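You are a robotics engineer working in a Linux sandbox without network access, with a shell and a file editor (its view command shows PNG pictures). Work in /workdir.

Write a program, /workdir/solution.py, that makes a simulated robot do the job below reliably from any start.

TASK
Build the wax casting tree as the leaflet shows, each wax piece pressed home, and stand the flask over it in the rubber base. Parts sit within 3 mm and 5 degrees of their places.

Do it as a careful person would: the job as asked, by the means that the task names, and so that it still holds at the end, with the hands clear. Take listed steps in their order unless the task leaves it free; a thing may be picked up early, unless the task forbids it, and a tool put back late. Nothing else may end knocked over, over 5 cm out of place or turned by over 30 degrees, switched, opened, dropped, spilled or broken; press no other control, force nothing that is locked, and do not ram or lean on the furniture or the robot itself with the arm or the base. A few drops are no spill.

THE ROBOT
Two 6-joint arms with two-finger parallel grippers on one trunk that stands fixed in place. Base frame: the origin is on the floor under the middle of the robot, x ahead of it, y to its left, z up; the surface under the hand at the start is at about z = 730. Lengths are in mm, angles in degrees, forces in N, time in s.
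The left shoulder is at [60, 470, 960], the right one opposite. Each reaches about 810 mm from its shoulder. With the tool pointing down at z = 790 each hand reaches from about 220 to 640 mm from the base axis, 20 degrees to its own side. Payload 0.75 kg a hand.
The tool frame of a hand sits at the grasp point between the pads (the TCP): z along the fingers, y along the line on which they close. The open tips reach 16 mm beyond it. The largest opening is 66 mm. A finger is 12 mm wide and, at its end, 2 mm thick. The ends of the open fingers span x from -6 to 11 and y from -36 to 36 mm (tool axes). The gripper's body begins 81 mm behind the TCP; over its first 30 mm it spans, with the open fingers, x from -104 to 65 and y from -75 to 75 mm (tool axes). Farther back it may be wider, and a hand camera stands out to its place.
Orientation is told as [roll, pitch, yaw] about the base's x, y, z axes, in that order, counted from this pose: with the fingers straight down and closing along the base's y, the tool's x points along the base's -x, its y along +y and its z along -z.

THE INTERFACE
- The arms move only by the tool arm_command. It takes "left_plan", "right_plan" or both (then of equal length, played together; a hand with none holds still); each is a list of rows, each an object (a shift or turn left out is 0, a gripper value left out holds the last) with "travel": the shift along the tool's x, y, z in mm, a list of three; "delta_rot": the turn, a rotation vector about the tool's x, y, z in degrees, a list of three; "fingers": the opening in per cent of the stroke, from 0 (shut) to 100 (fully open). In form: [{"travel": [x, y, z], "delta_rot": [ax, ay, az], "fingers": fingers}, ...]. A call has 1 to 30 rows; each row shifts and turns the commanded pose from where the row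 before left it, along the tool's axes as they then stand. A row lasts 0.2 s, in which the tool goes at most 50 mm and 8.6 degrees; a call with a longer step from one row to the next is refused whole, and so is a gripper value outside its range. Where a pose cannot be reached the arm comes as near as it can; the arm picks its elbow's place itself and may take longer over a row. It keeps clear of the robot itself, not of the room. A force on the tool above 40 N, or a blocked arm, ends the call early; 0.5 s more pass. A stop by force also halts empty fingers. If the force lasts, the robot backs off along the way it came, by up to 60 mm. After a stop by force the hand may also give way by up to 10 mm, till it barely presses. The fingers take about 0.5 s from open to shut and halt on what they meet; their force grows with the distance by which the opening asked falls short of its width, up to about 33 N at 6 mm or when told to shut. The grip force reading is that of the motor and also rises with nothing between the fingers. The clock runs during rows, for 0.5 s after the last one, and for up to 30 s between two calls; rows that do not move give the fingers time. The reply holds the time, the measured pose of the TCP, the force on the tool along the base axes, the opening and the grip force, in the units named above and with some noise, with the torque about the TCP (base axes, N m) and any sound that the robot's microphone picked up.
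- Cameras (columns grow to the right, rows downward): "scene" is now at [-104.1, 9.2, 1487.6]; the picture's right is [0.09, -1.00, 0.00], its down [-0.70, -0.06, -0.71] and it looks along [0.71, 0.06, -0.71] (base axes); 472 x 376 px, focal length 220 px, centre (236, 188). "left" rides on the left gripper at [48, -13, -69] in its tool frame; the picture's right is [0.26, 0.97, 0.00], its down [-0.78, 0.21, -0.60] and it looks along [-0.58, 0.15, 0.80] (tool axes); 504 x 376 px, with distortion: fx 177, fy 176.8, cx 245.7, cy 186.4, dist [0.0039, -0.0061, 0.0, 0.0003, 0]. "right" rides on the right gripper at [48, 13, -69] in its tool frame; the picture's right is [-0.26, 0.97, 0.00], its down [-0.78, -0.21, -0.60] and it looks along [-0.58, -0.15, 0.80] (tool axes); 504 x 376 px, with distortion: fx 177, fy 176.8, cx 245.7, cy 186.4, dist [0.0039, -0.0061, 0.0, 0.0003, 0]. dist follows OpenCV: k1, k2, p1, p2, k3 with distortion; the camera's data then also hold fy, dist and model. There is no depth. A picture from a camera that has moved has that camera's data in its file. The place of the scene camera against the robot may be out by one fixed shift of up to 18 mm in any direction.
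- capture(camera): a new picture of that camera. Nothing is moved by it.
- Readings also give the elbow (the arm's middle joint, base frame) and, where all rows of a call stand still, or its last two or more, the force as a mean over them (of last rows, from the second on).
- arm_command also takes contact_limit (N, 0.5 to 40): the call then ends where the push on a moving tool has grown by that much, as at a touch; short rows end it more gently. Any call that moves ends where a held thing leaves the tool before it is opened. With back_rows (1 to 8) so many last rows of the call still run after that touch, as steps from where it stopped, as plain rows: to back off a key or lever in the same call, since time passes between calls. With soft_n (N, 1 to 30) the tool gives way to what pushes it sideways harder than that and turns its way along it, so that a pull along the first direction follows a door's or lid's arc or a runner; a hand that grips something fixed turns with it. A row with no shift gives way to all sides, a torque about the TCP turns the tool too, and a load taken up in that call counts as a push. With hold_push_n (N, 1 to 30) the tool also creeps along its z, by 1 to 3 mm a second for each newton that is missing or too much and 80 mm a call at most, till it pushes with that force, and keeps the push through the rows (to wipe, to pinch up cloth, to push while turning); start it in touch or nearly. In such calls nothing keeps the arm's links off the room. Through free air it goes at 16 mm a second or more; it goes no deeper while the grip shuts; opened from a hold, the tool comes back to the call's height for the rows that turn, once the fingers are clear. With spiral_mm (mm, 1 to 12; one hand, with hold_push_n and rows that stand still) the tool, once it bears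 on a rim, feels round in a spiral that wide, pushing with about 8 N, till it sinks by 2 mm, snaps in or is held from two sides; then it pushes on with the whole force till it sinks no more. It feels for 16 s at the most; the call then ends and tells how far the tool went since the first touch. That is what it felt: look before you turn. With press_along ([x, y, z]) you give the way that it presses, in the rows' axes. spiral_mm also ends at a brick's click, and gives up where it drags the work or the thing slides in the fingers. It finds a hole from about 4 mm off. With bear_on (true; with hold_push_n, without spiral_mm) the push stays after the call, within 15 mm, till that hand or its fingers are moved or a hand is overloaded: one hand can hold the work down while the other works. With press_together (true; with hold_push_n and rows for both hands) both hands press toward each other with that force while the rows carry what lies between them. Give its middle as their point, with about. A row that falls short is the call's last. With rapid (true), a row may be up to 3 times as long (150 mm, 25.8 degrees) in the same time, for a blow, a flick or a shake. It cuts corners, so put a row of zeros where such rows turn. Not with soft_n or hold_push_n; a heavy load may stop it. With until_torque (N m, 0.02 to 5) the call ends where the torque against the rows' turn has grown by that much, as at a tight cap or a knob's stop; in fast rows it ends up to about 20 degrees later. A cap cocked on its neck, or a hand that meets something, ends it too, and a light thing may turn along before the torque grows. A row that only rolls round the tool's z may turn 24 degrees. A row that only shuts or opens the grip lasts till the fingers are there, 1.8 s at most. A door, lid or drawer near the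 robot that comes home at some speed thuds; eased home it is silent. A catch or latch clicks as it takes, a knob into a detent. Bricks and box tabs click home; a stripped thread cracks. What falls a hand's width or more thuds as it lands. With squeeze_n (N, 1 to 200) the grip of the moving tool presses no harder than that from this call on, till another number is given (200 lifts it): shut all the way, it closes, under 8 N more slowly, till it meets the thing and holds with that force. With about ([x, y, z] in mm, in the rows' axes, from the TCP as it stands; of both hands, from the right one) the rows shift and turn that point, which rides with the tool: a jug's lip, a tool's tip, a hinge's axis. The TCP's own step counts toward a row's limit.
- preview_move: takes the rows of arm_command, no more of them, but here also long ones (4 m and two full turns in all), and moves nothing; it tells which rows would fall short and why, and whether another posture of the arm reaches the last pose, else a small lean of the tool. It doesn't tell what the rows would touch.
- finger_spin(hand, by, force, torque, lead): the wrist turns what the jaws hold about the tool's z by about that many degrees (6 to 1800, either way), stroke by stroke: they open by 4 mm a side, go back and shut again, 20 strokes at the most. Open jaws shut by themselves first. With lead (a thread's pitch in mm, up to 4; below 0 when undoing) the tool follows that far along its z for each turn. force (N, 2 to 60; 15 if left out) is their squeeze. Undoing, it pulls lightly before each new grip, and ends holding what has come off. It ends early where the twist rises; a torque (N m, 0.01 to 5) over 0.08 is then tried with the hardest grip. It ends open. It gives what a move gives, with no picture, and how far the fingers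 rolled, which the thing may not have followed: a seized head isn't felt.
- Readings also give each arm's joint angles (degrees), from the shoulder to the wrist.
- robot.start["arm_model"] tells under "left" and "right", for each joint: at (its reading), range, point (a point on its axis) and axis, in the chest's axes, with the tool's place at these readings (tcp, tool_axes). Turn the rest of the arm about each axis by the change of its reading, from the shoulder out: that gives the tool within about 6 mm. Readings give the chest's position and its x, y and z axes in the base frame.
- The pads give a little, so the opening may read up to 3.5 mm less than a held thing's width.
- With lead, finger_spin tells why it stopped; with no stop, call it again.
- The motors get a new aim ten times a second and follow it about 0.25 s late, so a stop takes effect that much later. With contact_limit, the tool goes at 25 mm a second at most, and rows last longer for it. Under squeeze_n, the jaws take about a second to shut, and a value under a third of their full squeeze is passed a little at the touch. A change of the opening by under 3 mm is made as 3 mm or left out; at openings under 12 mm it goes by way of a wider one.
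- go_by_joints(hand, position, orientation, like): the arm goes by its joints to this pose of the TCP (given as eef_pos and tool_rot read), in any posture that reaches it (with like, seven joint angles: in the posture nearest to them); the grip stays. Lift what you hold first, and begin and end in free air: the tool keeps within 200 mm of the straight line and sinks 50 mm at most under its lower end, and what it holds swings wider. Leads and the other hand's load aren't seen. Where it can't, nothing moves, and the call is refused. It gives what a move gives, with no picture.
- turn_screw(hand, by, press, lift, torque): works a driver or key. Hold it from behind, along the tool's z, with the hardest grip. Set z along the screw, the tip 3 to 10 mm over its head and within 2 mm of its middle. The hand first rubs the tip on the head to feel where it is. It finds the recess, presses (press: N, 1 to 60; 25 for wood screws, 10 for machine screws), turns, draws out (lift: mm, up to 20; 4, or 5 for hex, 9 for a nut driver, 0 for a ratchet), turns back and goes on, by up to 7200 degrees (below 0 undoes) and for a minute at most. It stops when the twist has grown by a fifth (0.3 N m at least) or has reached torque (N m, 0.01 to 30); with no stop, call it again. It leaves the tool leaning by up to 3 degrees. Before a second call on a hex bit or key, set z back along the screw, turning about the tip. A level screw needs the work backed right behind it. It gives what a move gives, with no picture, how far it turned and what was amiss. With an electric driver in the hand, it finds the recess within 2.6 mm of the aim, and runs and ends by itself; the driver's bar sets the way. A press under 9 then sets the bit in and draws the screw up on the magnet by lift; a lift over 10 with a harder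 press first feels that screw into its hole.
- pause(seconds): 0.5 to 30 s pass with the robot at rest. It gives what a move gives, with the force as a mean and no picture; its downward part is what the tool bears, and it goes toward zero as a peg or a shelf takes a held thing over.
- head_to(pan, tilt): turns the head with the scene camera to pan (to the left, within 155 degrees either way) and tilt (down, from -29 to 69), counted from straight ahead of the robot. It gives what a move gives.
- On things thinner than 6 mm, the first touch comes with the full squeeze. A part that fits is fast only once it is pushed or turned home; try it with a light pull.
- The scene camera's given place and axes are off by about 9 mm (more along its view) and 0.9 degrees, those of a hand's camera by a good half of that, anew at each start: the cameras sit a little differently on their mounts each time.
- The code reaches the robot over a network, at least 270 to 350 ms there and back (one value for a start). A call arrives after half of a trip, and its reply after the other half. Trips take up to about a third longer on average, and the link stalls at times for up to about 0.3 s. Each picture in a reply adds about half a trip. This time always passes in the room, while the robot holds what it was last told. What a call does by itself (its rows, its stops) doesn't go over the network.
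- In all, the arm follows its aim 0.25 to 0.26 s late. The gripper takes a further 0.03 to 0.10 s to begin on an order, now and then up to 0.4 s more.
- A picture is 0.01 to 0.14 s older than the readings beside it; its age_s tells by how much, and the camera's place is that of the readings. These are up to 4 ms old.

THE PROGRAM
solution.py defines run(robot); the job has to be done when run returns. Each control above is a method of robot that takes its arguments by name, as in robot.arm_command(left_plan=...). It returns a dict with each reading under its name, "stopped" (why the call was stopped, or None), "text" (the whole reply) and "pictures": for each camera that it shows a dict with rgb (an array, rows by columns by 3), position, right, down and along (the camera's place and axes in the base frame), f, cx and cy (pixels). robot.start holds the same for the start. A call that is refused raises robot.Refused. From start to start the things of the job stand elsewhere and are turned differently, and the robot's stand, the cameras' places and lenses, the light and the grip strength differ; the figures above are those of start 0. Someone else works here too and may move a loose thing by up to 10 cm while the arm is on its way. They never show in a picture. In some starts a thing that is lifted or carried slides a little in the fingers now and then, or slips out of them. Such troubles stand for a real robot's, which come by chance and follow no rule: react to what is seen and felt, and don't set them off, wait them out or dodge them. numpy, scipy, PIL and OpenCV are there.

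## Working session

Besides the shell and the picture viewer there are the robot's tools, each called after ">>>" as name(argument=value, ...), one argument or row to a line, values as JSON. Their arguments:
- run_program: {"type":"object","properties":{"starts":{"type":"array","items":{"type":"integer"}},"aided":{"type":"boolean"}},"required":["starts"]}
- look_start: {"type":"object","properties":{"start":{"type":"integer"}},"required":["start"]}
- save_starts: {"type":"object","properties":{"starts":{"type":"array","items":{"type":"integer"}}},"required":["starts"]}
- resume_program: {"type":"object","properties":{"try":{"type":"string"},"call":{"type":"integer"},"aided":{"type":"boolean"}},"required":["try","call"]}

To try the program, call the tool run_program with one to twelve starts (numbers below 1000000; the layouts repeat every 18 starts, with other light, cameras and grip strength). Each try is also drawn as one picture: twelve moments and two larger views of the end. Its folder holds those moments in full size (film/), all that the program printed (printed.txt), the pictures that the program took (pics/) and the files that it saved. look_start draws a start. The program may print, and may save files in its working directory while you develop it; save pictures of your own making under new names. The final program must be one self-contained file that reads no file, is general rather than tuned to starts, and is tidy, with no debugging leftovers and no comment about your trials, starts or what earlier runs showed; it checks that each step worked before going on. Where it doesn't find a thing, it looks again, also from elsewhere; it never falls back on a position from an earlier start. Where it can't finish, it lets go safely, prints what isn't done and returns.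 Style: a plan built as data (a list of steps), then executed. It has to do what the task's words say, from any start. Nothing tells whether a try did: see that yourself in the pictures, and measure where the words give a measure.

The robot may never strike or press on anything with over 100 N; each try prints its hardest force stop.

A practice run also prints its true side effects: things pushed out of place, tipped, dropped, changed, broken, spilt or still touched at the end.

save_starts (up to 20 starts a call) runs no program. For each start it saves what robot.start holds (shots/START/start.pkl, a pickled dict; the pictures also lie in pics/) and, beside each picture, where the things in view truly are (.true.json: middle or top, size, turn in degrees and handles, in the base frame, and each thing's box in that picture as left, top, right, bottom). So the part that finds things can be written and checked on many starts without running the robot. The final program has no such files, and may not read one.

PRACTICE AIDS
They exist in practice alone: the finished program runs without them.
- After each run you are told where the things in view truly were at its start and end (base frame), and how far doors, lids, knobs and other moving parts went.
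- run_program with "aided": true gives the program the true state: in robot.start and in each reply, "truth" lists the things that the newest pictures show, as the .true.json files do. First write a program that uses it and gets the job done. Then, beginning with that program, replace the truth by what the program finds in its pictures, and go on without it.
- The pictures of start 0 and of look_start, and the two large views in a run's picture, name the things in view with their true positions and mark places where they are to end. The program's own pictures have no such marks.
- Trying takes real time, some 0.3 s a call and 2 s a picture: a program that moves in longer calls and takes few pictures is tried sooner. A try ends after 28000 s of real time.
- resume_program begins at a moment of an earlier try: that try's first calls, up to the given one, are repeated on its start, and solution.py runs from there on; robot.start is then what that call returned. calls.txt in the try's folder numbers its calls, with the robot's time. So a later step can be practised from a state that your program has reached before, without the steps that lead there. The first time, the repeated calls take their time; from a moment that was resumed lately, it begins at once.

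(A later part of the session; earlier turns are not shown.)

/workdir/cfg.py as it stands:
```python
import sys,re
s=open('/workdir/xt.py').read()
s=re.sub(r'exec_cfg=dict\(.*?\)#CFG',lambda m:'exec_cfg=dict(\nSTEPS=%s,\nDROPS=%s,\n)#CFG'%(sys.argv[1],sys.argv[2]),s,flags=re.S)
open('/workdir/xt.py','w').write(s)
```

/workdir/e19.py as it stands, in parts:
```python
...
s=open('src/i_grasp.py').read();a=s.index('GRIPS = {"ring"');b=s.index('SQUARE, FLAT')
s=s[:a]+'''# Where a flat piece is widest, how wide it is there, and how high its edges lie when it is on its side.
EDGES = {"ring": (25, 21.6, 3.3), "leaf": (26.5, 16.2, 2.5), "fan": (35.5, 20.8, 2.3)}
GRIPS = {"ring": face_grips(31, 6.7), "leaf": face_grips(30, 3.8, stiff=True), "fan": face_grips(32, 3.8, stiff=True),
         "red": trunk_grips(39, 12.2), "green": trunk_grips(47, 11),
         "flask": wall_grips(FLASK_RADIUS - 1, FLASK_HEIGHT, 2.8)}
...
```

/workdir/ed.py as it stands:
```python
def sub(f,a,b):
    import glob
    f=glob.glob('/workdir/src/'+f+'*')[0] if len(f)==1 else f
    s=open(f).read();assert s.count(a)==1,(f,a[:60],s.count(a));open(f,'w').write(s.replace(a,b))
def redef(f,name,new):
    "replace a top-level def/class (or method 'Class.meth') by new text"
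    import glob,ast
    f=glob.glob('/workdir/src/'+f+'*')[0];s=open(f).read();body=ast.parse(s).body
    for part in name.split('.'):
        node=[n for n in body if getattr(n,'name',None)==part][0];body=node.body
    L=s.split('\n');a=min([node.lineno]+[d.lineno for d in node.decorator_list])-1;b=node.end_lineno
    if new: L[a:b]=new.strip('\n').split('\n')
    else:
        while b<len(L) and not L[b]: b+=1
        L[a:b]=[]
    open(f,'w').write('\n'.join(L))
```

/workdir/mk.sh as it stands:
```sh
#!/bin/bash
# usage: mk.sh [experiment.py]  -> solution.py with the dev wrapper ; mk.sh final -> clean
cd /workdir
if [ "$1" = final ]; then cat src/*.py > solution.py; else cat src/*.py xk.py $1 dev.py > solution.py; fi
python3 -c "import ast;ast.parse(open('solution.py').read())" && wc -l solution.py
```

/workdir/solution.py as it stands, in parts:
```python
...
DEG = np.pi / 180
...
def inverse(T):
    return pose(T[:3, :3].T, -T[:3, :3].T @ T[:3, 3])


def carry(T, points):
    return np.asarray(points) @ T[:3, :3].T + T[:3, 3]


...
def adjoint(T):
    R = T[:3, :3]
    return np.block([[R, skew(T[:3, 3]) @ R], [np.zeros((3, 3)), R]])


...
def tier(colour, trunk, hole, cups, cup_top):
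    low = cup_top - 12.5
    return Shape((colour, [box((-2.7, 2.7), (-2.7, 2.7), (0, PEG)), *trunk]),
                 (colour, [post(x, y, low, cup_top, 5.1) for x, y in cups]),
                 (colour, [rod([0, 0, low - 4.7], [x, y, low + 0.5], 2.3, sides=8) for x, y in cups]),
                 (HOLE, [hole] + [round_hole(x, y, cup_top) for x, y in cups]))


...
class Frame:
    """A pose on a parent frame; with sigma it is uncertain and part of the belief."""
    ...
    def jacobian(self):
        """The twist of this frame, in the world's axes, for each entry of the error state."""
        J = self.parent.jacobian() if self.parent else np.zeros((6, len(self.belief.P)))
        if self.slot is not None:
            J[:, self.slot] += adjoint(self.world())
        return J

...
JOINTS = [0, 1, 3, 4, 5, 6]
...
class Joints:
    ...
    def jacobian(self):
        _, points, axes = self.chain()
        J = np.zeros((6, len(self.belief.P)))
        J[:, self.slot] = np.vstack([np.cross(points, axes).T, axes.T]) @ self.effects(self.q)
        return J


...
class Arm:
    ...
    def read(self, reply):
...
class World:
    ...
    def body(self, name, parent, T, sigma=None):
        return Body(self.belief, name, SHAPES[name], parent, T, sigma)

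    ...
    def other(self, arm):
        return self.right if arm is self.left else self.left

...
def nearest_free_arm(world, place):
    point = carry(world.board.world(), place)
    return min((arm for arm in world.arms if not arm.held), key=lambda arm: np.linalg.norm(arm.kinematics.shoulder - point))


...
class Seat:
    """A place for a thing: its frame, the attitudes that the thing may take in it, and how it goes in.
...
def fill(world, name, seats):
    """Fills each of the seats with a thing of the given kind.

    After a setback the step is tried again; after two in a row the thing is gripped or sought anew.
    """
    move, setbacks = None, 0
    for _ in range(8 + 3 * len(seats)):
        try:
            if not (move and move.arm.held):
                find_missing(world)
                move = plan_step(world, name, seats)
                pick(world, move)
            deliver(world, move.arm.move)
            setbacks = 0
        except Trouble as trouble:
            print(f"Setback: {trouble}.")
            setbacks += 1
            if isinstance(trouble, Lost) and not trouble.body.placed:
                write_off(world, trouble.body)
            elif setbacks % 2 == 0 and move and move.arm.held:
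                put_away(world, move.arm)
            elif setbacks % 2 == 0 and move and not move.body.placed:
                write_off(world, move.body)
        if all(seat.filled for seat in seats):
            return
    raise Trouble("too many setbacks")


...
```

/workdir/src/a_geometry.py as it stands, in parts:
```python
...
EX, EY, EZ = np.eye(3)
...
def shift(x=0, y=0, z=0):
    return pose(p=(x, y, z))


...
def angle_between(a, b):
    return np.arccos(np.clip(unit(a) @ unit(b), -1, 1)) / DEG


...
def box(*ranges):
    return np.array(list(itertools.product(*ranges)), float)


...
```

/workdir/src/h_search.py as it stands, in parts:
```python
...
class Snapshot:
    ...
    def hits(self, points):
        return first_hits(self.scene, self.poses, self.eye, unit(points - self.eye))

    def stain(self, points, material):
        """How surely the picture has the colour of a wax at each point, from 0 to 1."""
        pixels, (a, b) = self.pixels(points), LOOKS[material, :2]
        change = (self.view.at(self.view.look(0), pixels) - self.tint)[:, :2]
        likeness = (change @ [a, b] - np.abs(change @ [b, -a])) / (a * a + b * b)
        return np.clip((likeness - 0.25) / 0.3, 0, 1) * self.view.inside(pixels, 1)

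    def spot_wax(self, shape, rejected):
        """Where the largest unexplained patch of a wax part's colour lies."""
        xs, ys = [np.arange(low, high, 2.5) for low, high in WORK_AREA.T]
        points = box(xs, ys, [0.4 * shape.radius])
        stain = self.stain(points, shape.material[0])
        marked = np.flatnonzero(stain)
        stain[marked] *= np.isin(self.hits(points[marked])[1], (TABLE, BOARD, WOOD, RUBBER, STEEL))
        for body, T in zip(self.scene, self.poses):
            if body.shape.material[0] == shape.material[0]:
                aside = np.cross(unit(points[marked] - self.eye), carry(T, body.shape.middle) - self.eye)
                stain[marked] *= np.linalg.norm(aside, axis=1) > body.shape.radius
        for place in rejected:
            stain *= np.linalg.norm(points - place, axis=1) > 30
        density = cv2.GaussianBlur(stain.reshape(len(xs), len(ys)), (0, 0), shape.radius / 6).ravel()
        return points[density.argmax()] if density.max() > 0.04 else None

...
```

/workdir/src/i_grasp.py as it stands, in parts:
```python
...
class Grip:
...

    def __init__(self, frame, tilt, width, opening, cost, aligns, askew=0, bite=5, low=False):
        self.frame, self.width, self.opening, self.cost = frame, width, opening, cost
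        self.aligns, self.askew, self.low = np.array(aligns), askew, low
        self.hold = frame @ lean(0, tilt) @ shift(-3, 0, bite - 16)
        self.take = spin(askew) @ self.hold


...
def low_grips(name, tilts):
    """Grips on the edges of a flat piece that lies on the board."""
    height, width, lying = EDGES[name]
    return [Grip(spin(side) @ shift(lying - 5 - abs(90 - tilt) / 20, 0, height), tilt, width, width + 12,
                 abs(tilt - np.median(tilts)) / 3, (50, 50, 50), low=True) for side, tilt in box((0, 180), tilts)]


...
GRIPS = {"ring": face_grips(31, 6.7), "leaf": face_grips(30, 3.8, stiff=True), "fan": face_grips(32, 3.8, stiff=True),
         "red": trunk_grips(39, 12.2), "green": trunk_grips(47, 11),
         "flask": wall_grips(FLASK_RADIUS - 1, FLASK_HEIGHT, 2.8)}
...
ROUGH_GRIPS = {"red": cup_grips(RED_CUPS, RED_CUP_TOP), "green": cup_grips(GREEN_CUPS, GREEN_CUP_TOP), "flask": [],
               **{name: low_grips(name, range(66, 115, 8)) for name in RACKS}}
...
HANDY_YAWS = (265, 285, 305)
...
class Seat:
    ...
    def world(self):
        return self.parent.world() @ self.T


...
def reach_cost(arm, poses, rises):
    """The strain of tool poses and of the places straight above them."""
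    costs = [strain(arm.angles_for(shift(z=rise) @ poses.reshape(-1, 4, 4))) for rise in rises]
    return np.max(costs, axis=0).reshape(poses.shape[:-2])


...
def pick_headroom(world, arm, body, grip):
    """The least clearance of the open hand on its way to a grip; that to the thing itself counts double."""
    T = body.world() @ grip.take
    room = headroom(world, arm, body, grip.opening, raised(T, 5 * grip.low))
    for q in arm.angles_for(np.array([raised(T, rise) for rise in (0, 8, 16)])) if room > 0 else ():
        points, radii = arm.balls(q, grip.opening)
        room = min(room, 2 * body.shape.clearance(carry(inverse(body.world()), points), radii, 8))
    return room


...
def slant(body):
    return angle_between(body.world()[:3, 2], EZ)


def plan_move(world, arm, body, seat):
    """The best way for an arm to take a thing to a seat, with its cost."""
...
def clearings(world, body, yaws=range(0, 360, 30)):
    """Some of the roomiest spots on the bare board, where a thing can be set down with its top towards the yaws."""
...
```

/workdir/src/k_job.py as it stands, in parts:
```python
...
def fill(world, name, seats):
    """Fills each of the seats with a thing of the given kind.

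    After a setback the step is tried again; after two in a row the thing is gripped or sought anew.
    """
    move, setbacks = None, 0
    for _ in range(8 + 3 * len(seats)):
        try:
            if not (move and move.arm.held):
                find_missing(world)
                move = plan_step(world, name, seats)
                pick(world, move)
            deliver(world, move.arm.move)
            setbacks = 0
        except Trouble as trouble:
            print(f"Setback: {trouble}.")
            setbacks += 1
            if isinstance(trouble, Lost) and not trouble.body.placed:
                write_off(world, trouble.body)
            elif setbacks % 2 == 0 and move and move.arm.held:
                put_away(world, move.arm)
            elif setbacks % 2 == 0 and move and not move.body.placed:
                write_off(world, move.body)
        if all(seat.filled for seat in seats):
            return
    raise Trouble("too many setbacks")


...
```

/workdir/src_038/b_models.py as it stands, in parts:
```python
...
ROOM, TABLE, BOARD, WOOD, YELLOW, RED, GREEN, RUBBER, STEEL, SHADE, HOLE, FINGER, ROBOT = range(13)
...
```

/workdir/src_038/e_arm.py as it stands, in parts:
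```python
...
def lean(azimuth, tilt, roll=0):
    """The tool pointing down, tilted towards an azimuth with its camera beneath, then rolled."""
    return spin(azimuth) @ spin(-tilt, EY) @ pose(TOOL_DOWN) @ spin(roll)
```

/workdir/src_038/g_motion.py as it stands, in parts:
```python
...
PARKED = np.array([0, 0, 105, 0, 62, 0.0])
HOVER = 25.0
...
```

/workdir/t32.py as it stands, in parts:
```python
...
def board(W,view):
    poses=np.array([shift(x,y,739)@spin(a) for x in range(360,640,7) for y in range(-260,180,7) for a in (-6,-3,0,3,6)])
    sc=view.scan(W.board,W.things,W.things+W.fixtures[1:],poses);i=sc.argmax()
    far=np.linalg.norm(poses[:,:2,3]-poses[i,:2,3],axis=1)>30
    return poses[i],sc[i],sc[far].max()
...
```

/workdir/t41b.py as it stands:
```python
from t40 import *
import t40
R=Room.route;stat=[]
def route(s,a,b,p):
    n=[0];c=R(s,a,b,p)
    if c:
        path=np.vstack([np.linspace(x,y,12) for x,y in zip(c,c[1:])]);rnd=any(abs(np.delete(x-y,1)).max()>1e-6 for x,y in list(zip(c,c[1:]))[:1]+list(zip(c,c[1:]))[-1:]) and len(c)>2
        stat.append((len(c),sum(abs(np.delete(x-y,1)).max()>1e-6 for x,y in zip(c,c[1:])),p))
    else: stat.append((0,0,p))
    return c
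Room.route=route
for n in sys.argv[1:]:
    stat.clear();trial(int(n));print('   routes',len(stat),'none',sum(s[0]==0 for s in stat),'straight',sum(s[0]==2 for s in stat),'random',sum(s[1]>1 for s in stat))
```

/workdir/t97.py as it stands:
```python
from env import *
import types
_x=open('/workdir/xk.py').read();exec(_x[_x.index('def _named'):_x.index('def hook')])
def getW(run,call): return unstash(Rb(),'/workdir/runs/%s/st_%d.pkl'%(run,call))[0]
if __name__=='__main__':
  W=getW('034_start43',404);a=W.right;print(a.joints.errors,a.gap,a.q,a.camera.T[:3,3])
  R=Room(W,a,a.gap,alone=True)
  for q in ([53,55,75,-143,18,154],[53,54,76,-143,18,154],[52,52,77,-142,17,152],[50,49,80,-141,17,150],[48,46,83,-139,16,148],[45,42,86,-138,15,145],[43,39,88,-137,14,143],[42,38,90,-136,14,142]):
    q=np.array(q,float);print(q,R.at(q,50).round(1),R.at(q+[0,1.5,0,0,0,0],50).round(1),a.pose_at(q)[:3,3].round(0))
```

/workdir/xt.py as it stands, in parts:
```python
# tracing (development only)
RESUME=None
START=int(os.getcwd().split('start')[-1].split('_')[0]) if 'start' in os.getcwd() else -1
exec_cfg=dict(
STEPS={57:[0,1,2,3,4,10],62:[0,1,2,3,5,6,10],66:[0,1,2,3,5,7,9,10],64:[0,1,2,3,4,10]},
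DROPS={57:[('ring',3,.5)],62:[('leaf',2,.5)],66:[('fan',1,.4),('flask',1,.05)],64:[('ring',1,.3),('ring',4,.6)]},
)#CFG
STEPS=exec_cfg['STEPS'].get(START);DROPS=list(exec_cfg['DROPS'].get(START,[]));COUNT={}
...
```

```bash
cd /workdir; for s in 57 64; do echo == $s; grep -h "inspect\|DROP\|TROUBLE\|PICK\|set_down\|shut" runs/040_start$s/trace.txt | cut -c1-160 | sed -n '/DROP/,$p' | head -$((s==57?16:52)); done;  for s in 62 66; do echo == $s; grep -h "inspect\|DROP\|TROUBLE\|PICK" runs/040_start$s/trace.txt | cut -c1-160 | grep -A4 DROP; done
```

```text
== 57
[145 380s]   DROP at [-74. 124.  59.]
[148 387s]   TROUBLE the ring is not where it was
[161 429s]  inspect ring [-85. 135.   7.] True [-76.2 124.4   1.4 -58.2 -35.6   6.9] world [338.2  53.6 747.6] sup 0.74/65
[161 429s] PICK left ring at [-109.8  140.     4.9] tilt 42 askew 0 to [-27.    0.   20.2]    cpu 53
[170 449s]  shut: off [ 0.7 -0.2  0.5  0.2  0.5 -0.2] gap 6.5 F [-5.  3. -0.]
[190 502s]   TROUBLE the ring cannot be taken to its place
[199 541s]  inspect ring [-88. 135.   7.] True [-76.3 124.6   1.7 -52.  -44.2  -7.4] world [337.9  53.5 747.5] sup 0.86/99
[199 541s]   TROUBLE the ring cannot be taken to its place
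[207 574s]  inspect ring [-88. 135.   7.] True [-75.6 124.5   1.3 -51.9 -46.6  -7.4] world [337.9  53.2 746.7] sup 0.83/77
[207 574s]   TROUBLE the ring cannot be taken to its place
[217 616s]  inspect ring [-90. 142.   7.] True [-78.  124.9  -0.2 -51.6 -40.1 -10. ] world [337.1  54.1 746.5] sup 0.74/109
[217 616s]   TROUBLE the ring cannot be taken to its place
[224 646s]  inspect ring [-88. 135.   7.] True [-75.4 124.6   0.9 -65.3  73.8 144.2] world [337.9  53.2 746.6] sup 0.73/87
[224 646s]   TROUBLE the ring cannot be taken to its place
[232 683s]  inspect ring [-88. 135.   7.] True [-75.6 123.8   1.3 -64.3  77.9 137.7] world [338.5  53.4 745.9] sup 0.73/91
[232 683s]   TROUBLE the ring cannot be taken to its place
== 64
[86 230s]   DROP at [-56. 246.  53.]
[89 238s]   TROUBLE the ring is not where it was
[96 265s]  inspect ring [ 68. 278.   7.] False [  0.5 -24.   60.8   0.5  -0.    0.2] world [468.7  -6.1 818.6] sup 0.80/72
[106 301s]  inspect ring [ 68. 225.   7.] False [  0.7 -23.9  60.8   0.5  -0.    0.2] world [468.7  -6.  818.4] sup 0.80/72
[116 338s]  inspect ring [-75. 242.   7.] True [ -58.2  250.     1.8  116.8   13.9 -114.7] world [393.6 262.7 741.5] sup 0.64/113
[116 338s] PICK left ring at [-109.9  240.     5. ] tilt 42 askew 0 to [  0.  -27.   20.2]    cpu 40
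[124 362s]  shut: off [ 0.5 -0.1  0.3  0.1 -0.3 -0.5] gap 6.6 F [-1.  0. -0.]
[145 408s] PICK left ring at [-110.   190.1    4.9] tilt 42 askew 0 to [27.   0.  20.2]    cpu 49
[155 429s]  shut: off [ 0.4  0.3  0.3  0.8  0.3 -0.8] gap 6.6 F [-1.  0. -1.]
[181 478s] PICK left ring at [-110.1  140.1    5. ] tilt 42 askew 0 to [-27.    0.   20.2]    cpu 58
[190 499s]  shut: off [ 0.6 -0.3  0.4  0.1 -0.  -0.1] gap 6.6 F [-5.  2.  0.]
[193 507s]   DROP at [-71.  95.  91.]
[196 514s]   TROUBLE the ring is not where it was
[203 541s]  inspect ring [-95. 110.   7.] False [-71.   94.7  -1.5 -95.8  24.8 107.7] world [383.4 123.7 741.3] sup 0.42/86
[210 569s]  inspect ring [ 62. 220.   7.] False [-71.   94.7  -1.5 -95.8  24.8 107.7] world [383.4 123.7 741.3] sup 0.42/86
[218 597s]  inspect ring [ 68. 275.   7.] False [ 62.7 248.6  -0.5 -22.5  98.9 129.9] world [531.  283.8 743.8] sup 0.39/103
[230 634s]  inspect ring [-20. 262.   7.] False [ 62.7 248.6  -0.5 -22.5  98.9 129.9] world [531.  283.8 743.8] sup 0.39/103
[238 659s]  inspect ring [ 70. 120.   7.] False [ 62.7 248.6  -0.5 -22.5  98.9 129.9] world [531.  283.8 743.8] sup 0.39/103
[246 688s]  inspect ring [-18. 122.   7.] False [ 62.7 248.6  -0.5 -22.5  98.9 129.9] world [531.1 283.7 743.8] sup 0.39/103
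[257 728s]  inspect ring [-98. 110.   7.] True [ -71.9   95.4    2.5 -105.5   45.7  112.2] world [382.6 124.6 742.7] sup 0.55/125
[257 728s] PICK left ring at [-59.3 248.8   4.6] tilt 114 askew 0 to [-80. -90.   0.] relay EDGE LOW cpu 88
[268 760s]  shut: off [ 1.   1.3 -1.  -0.5  0.  -0.3] gap 20.8 F [ 4. -1. 12.]
[270 764s]  set_down ring to [-80. -90.]
[282 810s]  inspect ring [ 68. 272.   7.] False [ 68.6 255.3 -14.4 -21.7  91.1 138.9] world [536.4 289.6 732.3] sup 0.00/0
[290 837s]  inspect ring [ 68. 222.   7.] False [ 68.6 255.3 -14.4 -21.7  91.1 138.9] world [536.4 289.6 732.2] sup 0.00/0
[300 870s]  inspect ring [-18. 265.   7.] False [ 68.6 255.3 -14.4 -21.7  91.1 138.9] world [536.4 289.6 732.2] sup 0.00/0
[309 904s]  inspect ring [-80. -85.   7.] True [-92.3 -70.1   3.6  90.2 -49.9  95. ] world [385.7 -66.8 744.4] sup 0.60/183
[309 904s] PICK right ring at [-92.3 -70.1   3.6] tilt 58 askew 0 to [-105. -135.    5.] relay EDGE LOW cpu 107
[319 937s]  shut: off [ 0.6  0.8 -0.7 -0.2  0.1  0.2] gap 21.0 F [ 4.  2. 11.]
[368 1027s] PICK left ring at [-103.7 -135.5    3.5] tilt 42 askew 0 to [-27.    0.   20.2]  EDGE  cpu 125
[381 1062s]  shut: off [-0.2 -0.2  0.2 -0.6 -0.3 -0.2] gap 21.0 F [-2.  5.  3.]
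[406 1115s] PICK right green at [-109.1   14.    -0.1] tilt 35 askew 0 to [-120. -190.    0.] relay   cpu 137
[417 1148s]  shut: off [ 0.  -0.5 -0.1  0.6  0.4 -0.4] gap 10.7 F [-1. -1. -0.]
[419 1152s]  set_down green to [-120. -190.]
[432 1199s]  inspect green [-118. -185.   13.] True [-118.7 -158.     1.4   54.    -0.8   -3.3] world [ 348.  -161.3  757.5] sup 0.81/340
[432 1199s]   TROUBLE the ring cannot be taken to its place
[440 1232s]  inspect ring [-95. 112.   7.] True [-72.   95.6   2.8 -37.7 -83.6 -21.3] world [382.6 124.9 742.8] sup 0.58/150
[440 1232s]   TROUBLE the ring cannot be taken to its place
[448 1262s]  inspect ring [-95. 110.   7.] True [ -72.7   95.6    2.5 -103.7   48.6  114.3] world [381.9 124.9 743.2] sup 0.60/144
[448 1262s]   TROUBLE the ring cannot be taken to its place
[456 1295s]  inspect ring [-98. 110.   7.] True [ -71.3   96.1    2.  -105.6   43.1  111.4] world [383.1 125.1 742.4] sup 0.62/109
[456 1295s]   TROUBLE the ring cannot be taken to its place
[463 1326s]  inspect ring [-95. 110.   7.] True [-72.1  95.8   2.3 -35.1 -83.2 -23.4] world [382.5 125.1 742.8] sup 0.57/144
[463 1326s]   TROUBLE the ring cannot be taken to its place
[471 1357s]  inspect ring [-95. 110.   7.] True [ -73.    96.3    3.6 -104.5   41.7  112.6] world [381.3 125.2 744.6] sup 0.50/136
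[471 1357s]   TROUBLE the ring cannot be taken to its place
[479 1391s]  inspect ring [-98. 110.   7.] True [ -73.9   95.9    4.2 -104.    41.5  111.7] world [380.5 125.  745.1] sup 0.54/160
[479 1391s]   TROUBLE the ring cannot be taken to its place
[486 1419s]  inspect ring [-98. 110.   7.] False [-73.4  92.2  -0.  -28.1 -78.  -36.4] world [382.2 122.3 743.1] sup 0.45/31
[493 1445s]  inspect ring [ 62. 265.   7.] False [-73.4  92.2  -0.  -28.1 -78.  -36.4] world [382.2 122.3 743. ] sup 0.45/31
[501 1472s]  inspect ring [ 68. 228.   7.] False [-73.4  92.2  -0.  -28.1 -78.  -36.4] world [382.2 122.3 743. ] sup 0.45/31
[509 1500s]  inspect ring [-15. 268.   7.] False [-73.4  92.2  -0.  -28.1 -78.  -36.4] world [382.2 122.3 743. ] sup 0.45/31
== 62
[152 410s]   DROP at [31. 78. 94.]
[155 417s]   TROUBLE the leaf is not where it was
[163 448s]  inspect leaf [48. 80.  9.] True [28.9 78.1  3.8  1.  -2.5 -3.9] world [494.   47.5 766.9] sup 0.85/110
[163 448s] PICK left leaf at [-20.1 189.9   4.7] tilt 42 askew 0 to [ 17.7 -17.7  31.5]    cpu 55
[199 530s] PICK left leaf at [-20.1 139.9   4.8] tilt 42 askew 0 to [17.7 17.7 31.5]    cpu 64
== 66
[116 281s]   DROP at [ 56. 123.  60.]
[119 287s]   TROUBLE the fan is not where it was
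[126 309s]  inspect fan [ 75. 125.   8.] True [ 53.8 122.9   2.1   5.8  -3.5 176.1] world [522.6  93.9 764.3] sup 0.81/128
[126 309s] PICK left fan at [ 53.8 122.9   2.1] tilt 42 askew 0 to [ 0.   0.  44.5]    cpu 38
[159 380s] PICK right flask at [  -6.2 -176.6    0.1] tilt 20 askew 0 to [0. 0. 8.]    cpu 46
[170 409s]   DROP at [  -2. -174.   39.]
[173 418s]   TROUBLE the flask is not where it was
[178 432s]  inspect flask [  -1. -171.   70.] True [  -1.7 -174.4    0.3    0.2   -0.1 -166.8] world [ 465.9 -202.8  812.7] sup 0.68/121
[178 432s] PICK right flask at [  -1.7 -174.4    0.3] tilt 20 askew 0 to [0. 0. 8.]    cpu 52
```

```bash
cd /workdir && export OMP_NUM_THREADS=1 OPENBLAS_NUM_THREADS=1 && ls runs/040_start64/st_* runs/040_start57/st_*; cat > t122.py <<'EOF'
from t97 import *
for run,call in(('040_start64',406),('040_start57',190)):
    W=getW(run,call);b=[p for p in W.stock['ring'] if not p.placed][0];print(run,b.T[:3,3],b.T[:3,2],b.T[:3,0],slant(b))
    for arm in W.arms: arm.joints.q=PARKED.copy()
    for arm in W.arms:
        o=[]
        for g in ROUGH_GRIPS['ring']+[g for g in GRIPS['ring'] if g.low]:
            T=b.world()@g.take;c=reach_cost(arm,T[None],(0,HOVER))[0]/2+(T[2,1]/.2)**2
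            if c<100 and T[2,2]<0: o.append('t%d c%.0f h%.1f'%(angle_between(-g.hold[:3,2],EZ)+.5,c,pick_headroom(W,arm,b,g)))
        print(arm.name,o)
        print('  ',[(s.T[:2,3].tolist(),round(plan_move(W,arm,b,s)[0],0)) for s in clearings(W,b,HANDY_YAWS)])
EOF
python3 t122.py
```

```text
runs/040_start57/st_103.pkl
runs/040_start57/st_13.pkl
runs/040_start57/st_133.pkl
runs/040_start57/st_190.pkl
runs/040_start57/st_32.pkl
runs/040_start57/st_70.pkl
runs/040_start64/st_13.pkl
runs/040_start64/st_145.pkl
runs/040_start64/st_181.pkl
runs/040_start64/st_368.pkl
runs/040_start64/st_38.pkl
runs/040_start64/st_406.pkl
runs/040_start64/st_73.pkl
040_start64 [-72.    95.95   2.73] [-0.8   0.61  0.  ] [-0.07 -0.09 -0.99] 89.87447033535385
left []
   [([-120.0, -190.0], inf), ([40.0, -150.0], inf), ([-60.0, -190.0], inf), ([-60.0, -170.0], inf), ([60.0, -130.0], inf), ([-80.0, -90.0], inf), ([20.0, -130.0], inf), ([-20.0, -110.0], inf)]
right []
   [([-120.0, -190.0], inf), ([20.0, -150.0], inf), ([-120.0, -170.0], inf), ([0.0, -130.0], inf), ([0.0, -150.0], inf), ([-80.0, -90.0], inf), ([-100.0, -90.0], inf), ([60.0, -110.0], inf)]
040_start57 [-76.36 124.49   2.38] [-0.55  0.76  0.35] [0.8  0.35 0.49] 70.09206210210901
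left ['t66 c17 h-6.6', 't74 c18 h-14.3', 't82 c21 h-6.9', 't46 c16 h-5.7', 't50 c16 h-9.2', 't54 c16 h-6.9', 't58 c16 h-13.3', 't62 c17 h-12.4']
   [([-120.0, -170.0], inf), ([-60.0, -170.0], inf), ([-60.0, -250.0], inf), ([-100.0, -90.0], inf), ([-60.0, -190.0], inf), ([-80.0, -170.0], inf), ([-100.0, 50.0], inf), ([-40.0, -190.0], inf)]
right []
   [([-120.0, -190.0], inf), ([-80.0, -210.0], inf), ([-60.0, -190.0], inf), ([-60.0, -210.0], inf), ([-100.0, -70.0], inf), ([-100.0, -90.0], inf), ([-20.0, -190.0], inf), ([-80.0, -90.0], inf)]
```

```bash
cd /workdir && export OMP_NUM_THREADS=1 OPENBLAS_NUM_THREADS=1 && cat > e21.py <<'EOF'
from ed import *
sub('i','''askew=0, bite=5, low=False):''','''askew=0, bite=5, low=False, roll=0):''')
sub('i',"lean(0, tilt) @ shift(-3","lean(0, tilt, roll) @ shift(-3")
sub('i','''                 abs(tilt - np.median(tilts)) / 3, (50, 50, 50), low=True) for side, tilt in box((0, 180), tilts)]''','''                 abs(tilt - np.median(tilts)) / 3, (50, 50, 50), low=True, roll=roll)
            for side, tilt, roll in box((0, 180), tilts, (0, 180))]''')
sub('h','''        stain[marked] *= np.isin(self.hits(points[marked])[1], (TABLE, BOARD, WOOD, RUBBER, STEEL))
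''','''        behind = self.hits(points[marked])[1]
        stain[marked] *= np.isin(behind, (TABLE, BOARD, RUBBER, STEEL)) + 0.4 * (behind == WOOD)
''')
sub('k','''            print(f"Setback: {trouble}.")
            setbacks += 1
''','''            setbacks += 1
            if setbacks > 6:
                raise
            print(f"Trying again: {trouble}.")
''')
EOF
python3 e21.py; python3 t122.py | cut -c1-250; (timeout 550 python3 t120.py 1 25 > o1.txt 2>&1 &); timeout 550 python3 t120.py 2 25 > o2.txt 2>&1; sleep 20; cat o1.txt o2.txt | grep -c "t[0-9]* room [0-9./]*([0-9]*s)$"; cat o1.txt o2.txt | wc -l;  cat o1.txt o2.txt | grep -v "t[0-9]* room [0-9./]*([0-9]*s)$" | cut -c1-200
```

```text
040_start64 [-72.    95.95   2.73] [-0.8   0.61  0.  ] [-0.07 -0.09 -0.99] 89.87447033535385
left ['t74 c1 h1.6', 't82 c0 h1.7', 't90 c0 h1.8', 't98 c0 h1.7', 't106 c0 h1.7', 't114 c1 h1.8']
   [([-120.0, -190.0], inf), ([40.0, -150.0], inf), ([-60.0, -190.0], inf), ([-60.0, -170.0], inf), ([60.0, -130.0], inf), ([-80.0, -90.0], inf), ([20.0, -130.0], inf), ([-20.0, -110.0], inf)]
right []
   [([-120.0, -190.0], inf), ([20.0, -150.0], inf), ([-120.0, -170.0], inf), ([0.0, -130.0], inf), ([0.0, -150.0], inf), ([-80.0, -90.0], inf), ([-100.0, -90.0], inf), ([60.0, -110.0], inf)]
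040_start57 [-76.36 124.49   2.38] [-0.55  0.76  0.35] [0.8  0.35 0.49] 70.09206210210901
left ['t66 c17 h-6.6', 't66 c16 h-6.4', 't74 c18 h-14.3', 't74 c17 h-13.0', 't82 c21 h-6.9', 't82 c20 h-6.6', 't46 c16 h-5.7', 't46 c16 h-9.4', 't50 c16 h-9.2', 't50 c16 h-6.6', 't54 c16 h-6.9', 't54 c16 h-12.3', 't58 c16 h-13.3', 't58 c16 h-13.2', '
   [([-120.0, -170.0], inf), ([-60.0, -170.0], inf), ([-60.0, -250.0], inf), ([-100.0, -90.0], inf), ([-60.0, -190.0], inf), ([-80.0, -170.0], inf), ([-100.0, 50.0], inf), ([-40.0, -190.0], inf)]
right []
   [([-120.0, -190.0], inf), ([-80.0, -210.0], inf), ([-60.0, -190.0], inf), ([-60.0, -210.0], inf), ([-100.0, -70.0], inf), ([-100.0, -90.0], inf), ([-20.0, -190.0], inf), ([-80.0, -90.0], inf)]
26
50
9 leaf [ 97. -45.] FAIL(1s)
9 ring [105. 265.] FAIL(0s)
8 leaf [-13.  75.] FAIL(1s)
16 ring [ 18. 174.] FAIL(0s)
17 ring [101. -43.] FAIL(0s)
6 fan [ 25. 249.] l:fan [-120.   10.] y0 t106 EDGE room 5.9/4.0(1s) | FAIL(1s)
11 ring [ 14. 208.] FAIL(2s)
17 leaf [-83. -72.] r:leaf [-120. -190.] y0 t90 EDGE room 6.1/4.1(3s) | r:leaf [-105. -135.] y-45 t-57 EDGE room 2.6/6.2(2s) | l:leaf t37 EDGE room 8.0/5.3(0s)
6 leaf [-19. -94.] r:leaf [-105. -135.] y-45 t46 EDGE room 6.8/8.0(1s) | l:leaf t42 EDGE room 8.0/4.6(0s)
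6 leaf [-79. 150.] l:leaf [-120.  -70.] y0 t114 EDGE room 5.7/3.8(6s) | r:leaf [-105. -135.] y-45 t50 EDGE room 8.0/8.0(2s) | l:leaf t42 EDGE room 8.0/4.6(0s)
5 ring [ 15. 268.] l:ring [-120. -190.] y0 t114 EDGE room 2.4/3.1(3s) | r:ring [  80. -150.] y0 t-61 EDGE room 8.0/3.1(2s) | r:ring [-120. -190.] y0 t-61 EDGE room 6.8/3.1(2s) | r:ring [ -80. -170.] y
7 leaf [-101.   31.] l:leaf [-110.  140.] y20 t54 EDGE room 6.4/8.0(2s) | l:leaf t57 EDGE room 8.0/3.0(0s)
12 fan [-123.  -23.] r:fan [-100.  -90.] y0 t-89 EDGE room 6.3/4.3(6s) | r:fan [-100.  -70.] y0 t-89 EDGE room 8.0/4.3(6s) | r:fan [-100.  -90.] y0 t-89 EDGE room 8.0/4.3(5s) | r:fan [-120. -190.] y0 
9 fan [66. 89.] FAIL(7s)
11 leaf [103. 125.] FAIL(2s)
7 ring [-33.  86.] r:ring [-120.  -90.] y0 t-49 EDGE room 3.7/3.5(0s) | r:ring [-120. -190.] y0 t-89 EDGE room 8.0/3.4(0s) | r:ring [-120. -170.] y0 t-89 EDGE room 8.0/3.4(0s) | r:ring [-120.  -90.] y
11 leaf [10. 92.] FAIL(2s)
17 leaf [-14. -97.] r:leaf [-120. -190.] y0 t90 EDGE room 6.1/4.1(1s) | r:leaf [-105. -135.] y-45 t-57 EDGE room 2.6/6.2(2s) | l:leaf t37 EDGE room 8.0/5.3(0s)
5 ring [-133.  -30.] r:ring [-120. -190.] y0 t-97 EDGE room 2.4/3.3(1s) | r:ring [  80. -150.] y0 t-61 EDGE room 8.0/3.1(1s) | r:ring [-120. -190.] y0 t-61 EDGE room 6.8/3.1(1s) | r:ring [ -80. -170.]
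0 fan [102. 259.] FAIL(6s)
13 leaf [  3. 138.] r:flask [ -40. -270.] y0 t20 room 8.0/8.0(3s) | FAIL(3s)
6 fan [-87. -42.] l:fan [-110.  290.] y45 t-53 EDGE room 6.2/8.0(1s) | l:fan t42 EDGE room 8.0/6.8(0s)
7 leaf [100. 170.] FAIL(1s)
7 fan [-73. 147.] l:fan [-100.   50.] y0 t-113 EDGE room 6.3/4.3(1s) | l:fan [-120.   30.] y0 t-113 EDGE room 8.0/4.3(1s) | r:fan [-110.  140.] y45 t46 EDGE room 2.6/8.0(1s) | l:fan t47 EDGE room 8.0/
```

```bash
cd /workdir && sed -i 's/raised(T, 5 \* grip.low)/raised(T, 7 * grip.low)/' src/i_grasp.py && awk 'length>120 {print FILENAME":"FNR": "$0}' src/*.py; sed -n 1,119p src/e_arm.py; python3 -m pyflakes --version 2>&1 | head -1
```

```text
src/f_world.py:55:         tree = max([self.base] + [tier for tier in (self.red, self.green) if tier.placed], key=lambda body: body.samples)
src/g_motion.py:130:     angles = np.c_[np.arctan2(y, x) / DEG + rng.uniform(-55, 55, count), -rng.uniform(-5, 70, count), rng.normal(0, 10, count)]
src/h_search.py:152:     return min((arm for arm in world.arms if not arm.held), key=lambda arm: np.linalg.norm(arm.kinematics.shoulder - point))
src/i_grasp.py:213:     return [Seat(world.board, shift(x, y), attitudes, depth=0, snaps=False) for x, y in spots[np.argsort(-room)[::3][:8]]]
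# ---------------------------------------------------------------------------------------- arms

JOINTS = [0, 1, 3, 4, 5, 6]
TOOL_DOWN = np.diag([-1.0, 1.0, -1.0])
FULL_GAP = 66.0
JOINT_ERRORS = np.array([1.3, 0.7, 0.8, 3, 2, 3, 0.4, 0.4, 0.4, 0.3]) * DEG
STOPS = np.array([180, 69.5, 180, 180, 180, 180])


def picture_pose(picture):
    axes = np.c_[picture["right"], picture["down"], picture["along"]]
    return pose(Rotation.from_matrix(axes).as_matrix(), picture["position"])


def within_limits(q):
    return ((q > [-100, -60, 21, -150, 12, -168]) & (q < [100, 67, 150, 150, 120, 168])).all(-1)


class Kinematics:
    """A six-joint arm with a spherical wrist, as the robot's own model describes it."""

    def __init__(self, model, chest):
        self.at, self.range = np.array(model["at"])[JOINTS], np.array(model["range"])[JOINTS]
        self.points, self.axes = np.array(model["point"])[JOINTS] + chest, unit(np.array(model["axis"])[JOINTS])
        self.tool = pose(Rotation.from_matrix(np.array(model["tool_axes"]).T).as_matrix(), model["tcp"] + chest)
        self.tool, self.points, self.axes = self.chain(np.zeros(6))
        self.at = np.zeros(6)
        self.shoulder, elbow, wrist = self.points[[1, 2, 4]]
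        self.upper, self.fore = elbow - self.shoulder, wrist - elbow
        self.wrist = carry(inverse(self.tool), wrist)
        self.signs = np.sign([self.axes[0, 2], self.axes[3] @ self.fore, self.axes[5] @ self.fore])

    def chain(self, q):
        """The tool's pose and each joint's point and axis."""
        T, points, axes = np.eye(4), [], []
        for point, axis, angle in zip(self.points, self.axes, (q - self.at) * DEG):
            points.append(carry(T, point))
            axes.append(T[:3, :3] @ axis)
            R = turn(axis * angle)
            T = T @ pose(R, point - R @ point)
        return T @ self.tool, np.array(points), np.array(axes)

    def forward(self, q):
        return self.chain(q)[0]

    def solve(self, poses):
        """Joint angles, elbow up and wrist bent down, for tool poses; NaN where out of reach."""
        poses = np.reshape(poses, (-1, 4, 4))
        x, y, z = (poses[:, :3, :3] @ self.wrist + poses[:, :3, 3] - self.shoulder).T
        a, b, far = np.linalg.norm(self.upper), np.linalg.norm(self.fore), np.sqrt(x * x + y * y + z * z)
        rise, azimuth = np.arctan2(z, np.hypot(x, y)), np.arctan2(y, x)
        upper = rise + np.arccos(np.clip((a * a + far * far - b * b) / (2 * a * far), -1, 1))
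        fore = rise - np.arccos(np.clip((b * b + far * far - a * a) / (2 * b * far), -1, 1))
        shoulder = np.arctan2(self.upper[2], self.upper[0]) - upper
        pitch = np.arctan2(self.fore[2], self.fore[0]) - fore
        forearm = Rotation.from_euler("ZY", np.c_[azimuth, pitch])
        wrist = forearm.inv() * Rotation.from_matrix(poses[:, :3, :3] @ self.tool[:3, :3].T)
        roll, bend, spin_ = wrist.as_euler("ZYZ").T
        q = np.c_[azimuth * self.signs[0], shoulder, pitch - shoulder,
                  roll * self.signs[1], bend, spin_ * self.signs[2]] / DEG
        q[far > a + b - 1] = np.nan
        return q

    def polish(self, q, T, rounds=2):
        """Newton steps that bring joint angles onto a tool pose."""
        for _ in range(rounds):
            now, points, axes = self.chain(q)
            J = np.vstack([np.cross(axes, now[:3, 3] - points).T, 200 * axes.T])
            error = np.r_[T[:3, 3] - now[:3, 3], 200 * Rotation.from_matrix(T[:3, :3] @ now[:3, :3].T).as_rotvec()]
            q = q + J.T @ np.linalg.solve(J @ J.T + 25 * np.eye(6), error) / DEG
        return q


class Joints:
    """The end of an arm's chain: the joint readings, their offsets and their flex under gravity."""

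    def __init__(self, belief, kinematics):
        self.belief, self.kinematics = belief, kinematics
        self.q, self.errors = np.zeros(6), np.zeros(10)
        self.slot = belief.add(self, JOINT_ERRORS)
        self.cache = None, None

    def absorb(self, x):
        self.errors = self.errors + x / DEG

    def effects(self, q):
        """The change of each joint angle for each error."""
        upper, fore = np.sin(q[1] * DEG), np.sin((q[1] + q[2]) * DEG)
        ahead, (roll, bend) = np.cos((q[1] + q[2]) * DEG), q[3:5] * DEG
        hand = fore * np.cos(bend) + ahead * np.sin(bend) * np.cos(roll)
        loads = [(0.6 * upper + 0.4 * fore + 0.1 * hand), 0.8 * fore + 0.2 * hand,
                 -fore * np.sin(bend) * np.sin(roll), fore * np.cos(bend) * np.cos(roll) + ahead * np.sin(bend)]
        return np.c_[np.eye(6), np.eye(6)[:, 1:5] * loads]

    def offset(self, q):
        return self.effects(q) @ self.errors

    def chain(self, x=None):
        q = self.q + self.effects(self.q) @ (self.errors if x is None else self.errors + x[self.slot] / DEG)
        if not np.array_equal(q, self.cache[0]):
            self.cache = q, self.kinematics.chain(q)
        return self.cache[1]

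    def world(self, x=None):
        return self.chain(x)[0]

    def jacobian(self):
        _, points, axes = self.chain()
        J = np.zeros((6, len(self.belief.P)))
        J[:, self.slot] = np.vstack([np.cross(points, axes).T, axes.T]) @ self.effects(self.q)
        return J


# Each joint is a spring (N m a degree) between its aim and its angle. Within a band of lag (degrees)
# friction holds it and it only creeps (time constant in s); the readings show a share of that friction.
STIFFNESS = np.array([3.5, 3.75, 7.3, 1.1, 2.4, 0.9])
BAND = np.array([[-0.125, -1.5, -0.39, -0.19, -0.2, -0.18], [0.125, 0.89, 0.31, 0.19, 0.2, 0.18]])
CREEP = np.array([10, 50, 10, 12, 12, 12])
FRICTION_SHOWN = 0.57
python3.13: No module named pyflakes
```

```bash
cd /workdir && cat > e22.py <<'EOF'
from ed import *
sub('f','''        tree = max([self.base] + [tier for tier in (self.red, self.green) if tier.placed], key=lambda body: body.samples)
''','''        tiers = [tier for tier in (self.red, self.green) if tier.placed]
        tree = max([self.base] + tiers, key=lambda body: body.samples)
''')
sub('g','''    angles = np.c_[np.arctan2(y, x) / DEG + rng.uniform(-55, 55, count), -rng.uniform(-5, 70, count), rng.normal(0, 10, count)]
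''','''    yaws = np.arctan2(y, x) / DEG + rng.uniform(-55, 55, count)
    angles = np.c_[yaws, -rng.uniform(-5, 70, count), rng.normal(0, 10, count)]
''')
sub('h','''    point = carry(world.board.world(), place)
    return min((arm for arm in world.arms if not arm.held), key=lambda arm: np.linalg.norm(arm.kinematics.shoulder - point))
''','''    point, free = carry(world.board.world(), place), [arm for arm in world.arms if not arm.held]
    return min(free, key=lambda arm: np.linalg.norm(arm.kinematics.shoulder - point))
''')
sub('i','''    return [Seat(world.board, shift(x, y), attitudes, depth=0, snaps=False) for x, y in spots[np.argsort(-room)[::3][:8]]]
''','''    roomiest = spots[np.argsort(-room)[::3][:8]]
    return [Seat(world.board, shift(x, y), attitudes, depth=0, snaps=False) for x, y in roomiest]
''')
sub('e','''self.at, self.range = np.array(model["at"])[JOINTS], np.array(model["range"])[JOINTS]''','''self.at = np.array(model["at"])[JOINTS]''')
redef('c','Frame.doubt','')
sub('xt.py',"RESUME=None\n","""RESUME=None
def _doubt(self, other):
    J = adjoint(inverse(self.world())) @ (self.jacobian() - other.jacobian())
    return np.sqrt(np.diag(J @ self.belief.P @ J.T))
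Frame.doubt=_doubt
""")
sub('k','''        except Trouble as trouble:
            print(f"Giving up''','''        except (Trouble, ValueError) as trouble:
            print(f"Giving up''')
EOF
python3 e22.py; python3 cfg.py "{}" "{}"; ./mk.sh final; cat > unused.py <<'EOF'
import ast,collections,builtins
t=ast.parse(open('solution.py').read());L=collections.Counter();S=collections.Counter()
for n in ast.walk(t):
    if isinstance(n,ast.Name): (L if isinstance(n.ctx,ast.Load) else S)[n.id]+=1
    elif isinstance(n,ast.Attribute): (L if isinstance(n.ctx,ast.Load) else S)[n.attr]+=1
    elif isinstance(n,(ast.FunctionDef,ast.ClassDef)): S[n.name]+=1
    elif isinstance(n,ast.alias): S[n.asname or n.name]+=1
print('never read',[k for k in S if not L[k]])
for f in ast.walk(t):
    if isinstance(f,ast.FunctionDef):
        loads={n.id for n in ast.walk(f) if isinstance(n,ast.Name) and isinstance(n.ctx,ast.Load)}
        st={n.id for n in ast.walk(f) if isinstance(n,ast.Name) and isinstance(n.ctx,ast.Store)}|{a.arg for a in f.args.args}
        if st-loads-{'_','self'}: print(f.name,st-loads-{'_','self'})
names={n.id for n in ast.walk(t) if isinstance(n,ast.Name) and isinstance(n.ctx,ast.Load)}
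args={a.arg for n in ast.walk(t) if isinstance(n,ast.arguments) for a in n.args+([n.vararg] if n.vararg else [])+([n.kwarg] if n.kwarg else [])}
print('undefined',names-set(S)-args-set(dir(builtins))-{h.name for h in ast.walk(t) if isinstance(h,ast.ExceptHandler)})
EOF
python3 unused.py; awk 'length>120' solution.py; export OMP_NUM_THREADS=1 OPENBLAS_NUM_THREADS=1; (timeout 500 python3 t41b.py 0 1 > o1.txt 2>&1 &); timeout 500 python3 t41b.py 4 6 > o2.txt 2>&1; sleep 10; cat o1.txt o2.txt | cut -c1-600; ./mk.sh xt.py
```

```text
2205 solution.py
never read ['run', 'pose_at', '_']
undefined set()
0 cpu 29 sim 803 calls 230 pics 126 Lred t35 s49 b56 o183; TURN 0; Lring t42 s45 b43 o172; Lring t42 s46 b46 o228; Lring t42 s39 b40 o164; Lring t42 s40 b43 o146; Lgreen t35 s39 b47 o189; Lleaf t42 s36 b44 o160; Lleaf t42 s42 b48 o167; Lleaf t42 s38 b49 o171; Lleaf t42 s33 b45 o148; Lfan t37 s36 b49 o157; TURN 0; Rflask t40 s45 b38 o241
4 cpu 31 sim 932 calls 251 pics 131 Rred t35 s50 b67 o264; TURN 0; Rring t22 s44 b55 o219; Rring t42 s46 b55 o205; Rring t42 s38 b49 o242; Rring t42 s41 b53 o235; Rgreen t35 s33 b42 o167; Rleaf t42 s41 b57 o185; Rleaf t42 s35 b53 o142; Rleaf t52 s35 b58 o168; Lleaf t42 s40 b35 RELAY o144; Rleaf t42 s39 b59 o210; Rfan t47 k-25 s36 b58 o182; TURN 0; Rflask t20 s28 b47 o228
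   routes 63 none 10 straight 20 random 2
Trying again: the ring cannot be taken to its place.
Traceback (most recent call last):
  File "/workdir/t41b.py", line 13, in <module>
    stat.clear();trial(int(n));print('   routes',len(stat),'none',sum(s[0]==0 for s in stat),'straight',sum(s[0]==2 for s in stat),'random',sum(s[1]>1 for s in stat))
                 ~~~~~^^^^^^^^
  File "/workdir/t40.py", line 35, in trial
    act(W,*args)
    ~~~^^^^^^^^^
  File "<string>", line 2134, in fill
  File "<string>", line 2122, in find_missing
  File "<string>", line 1446, in find
  File "<string>", line 1431, in lookouts
  File "<string>", line 1253, in __init__
AttributeError: 'NoneType' object has no attribute 'world'
2381 solution.py
```

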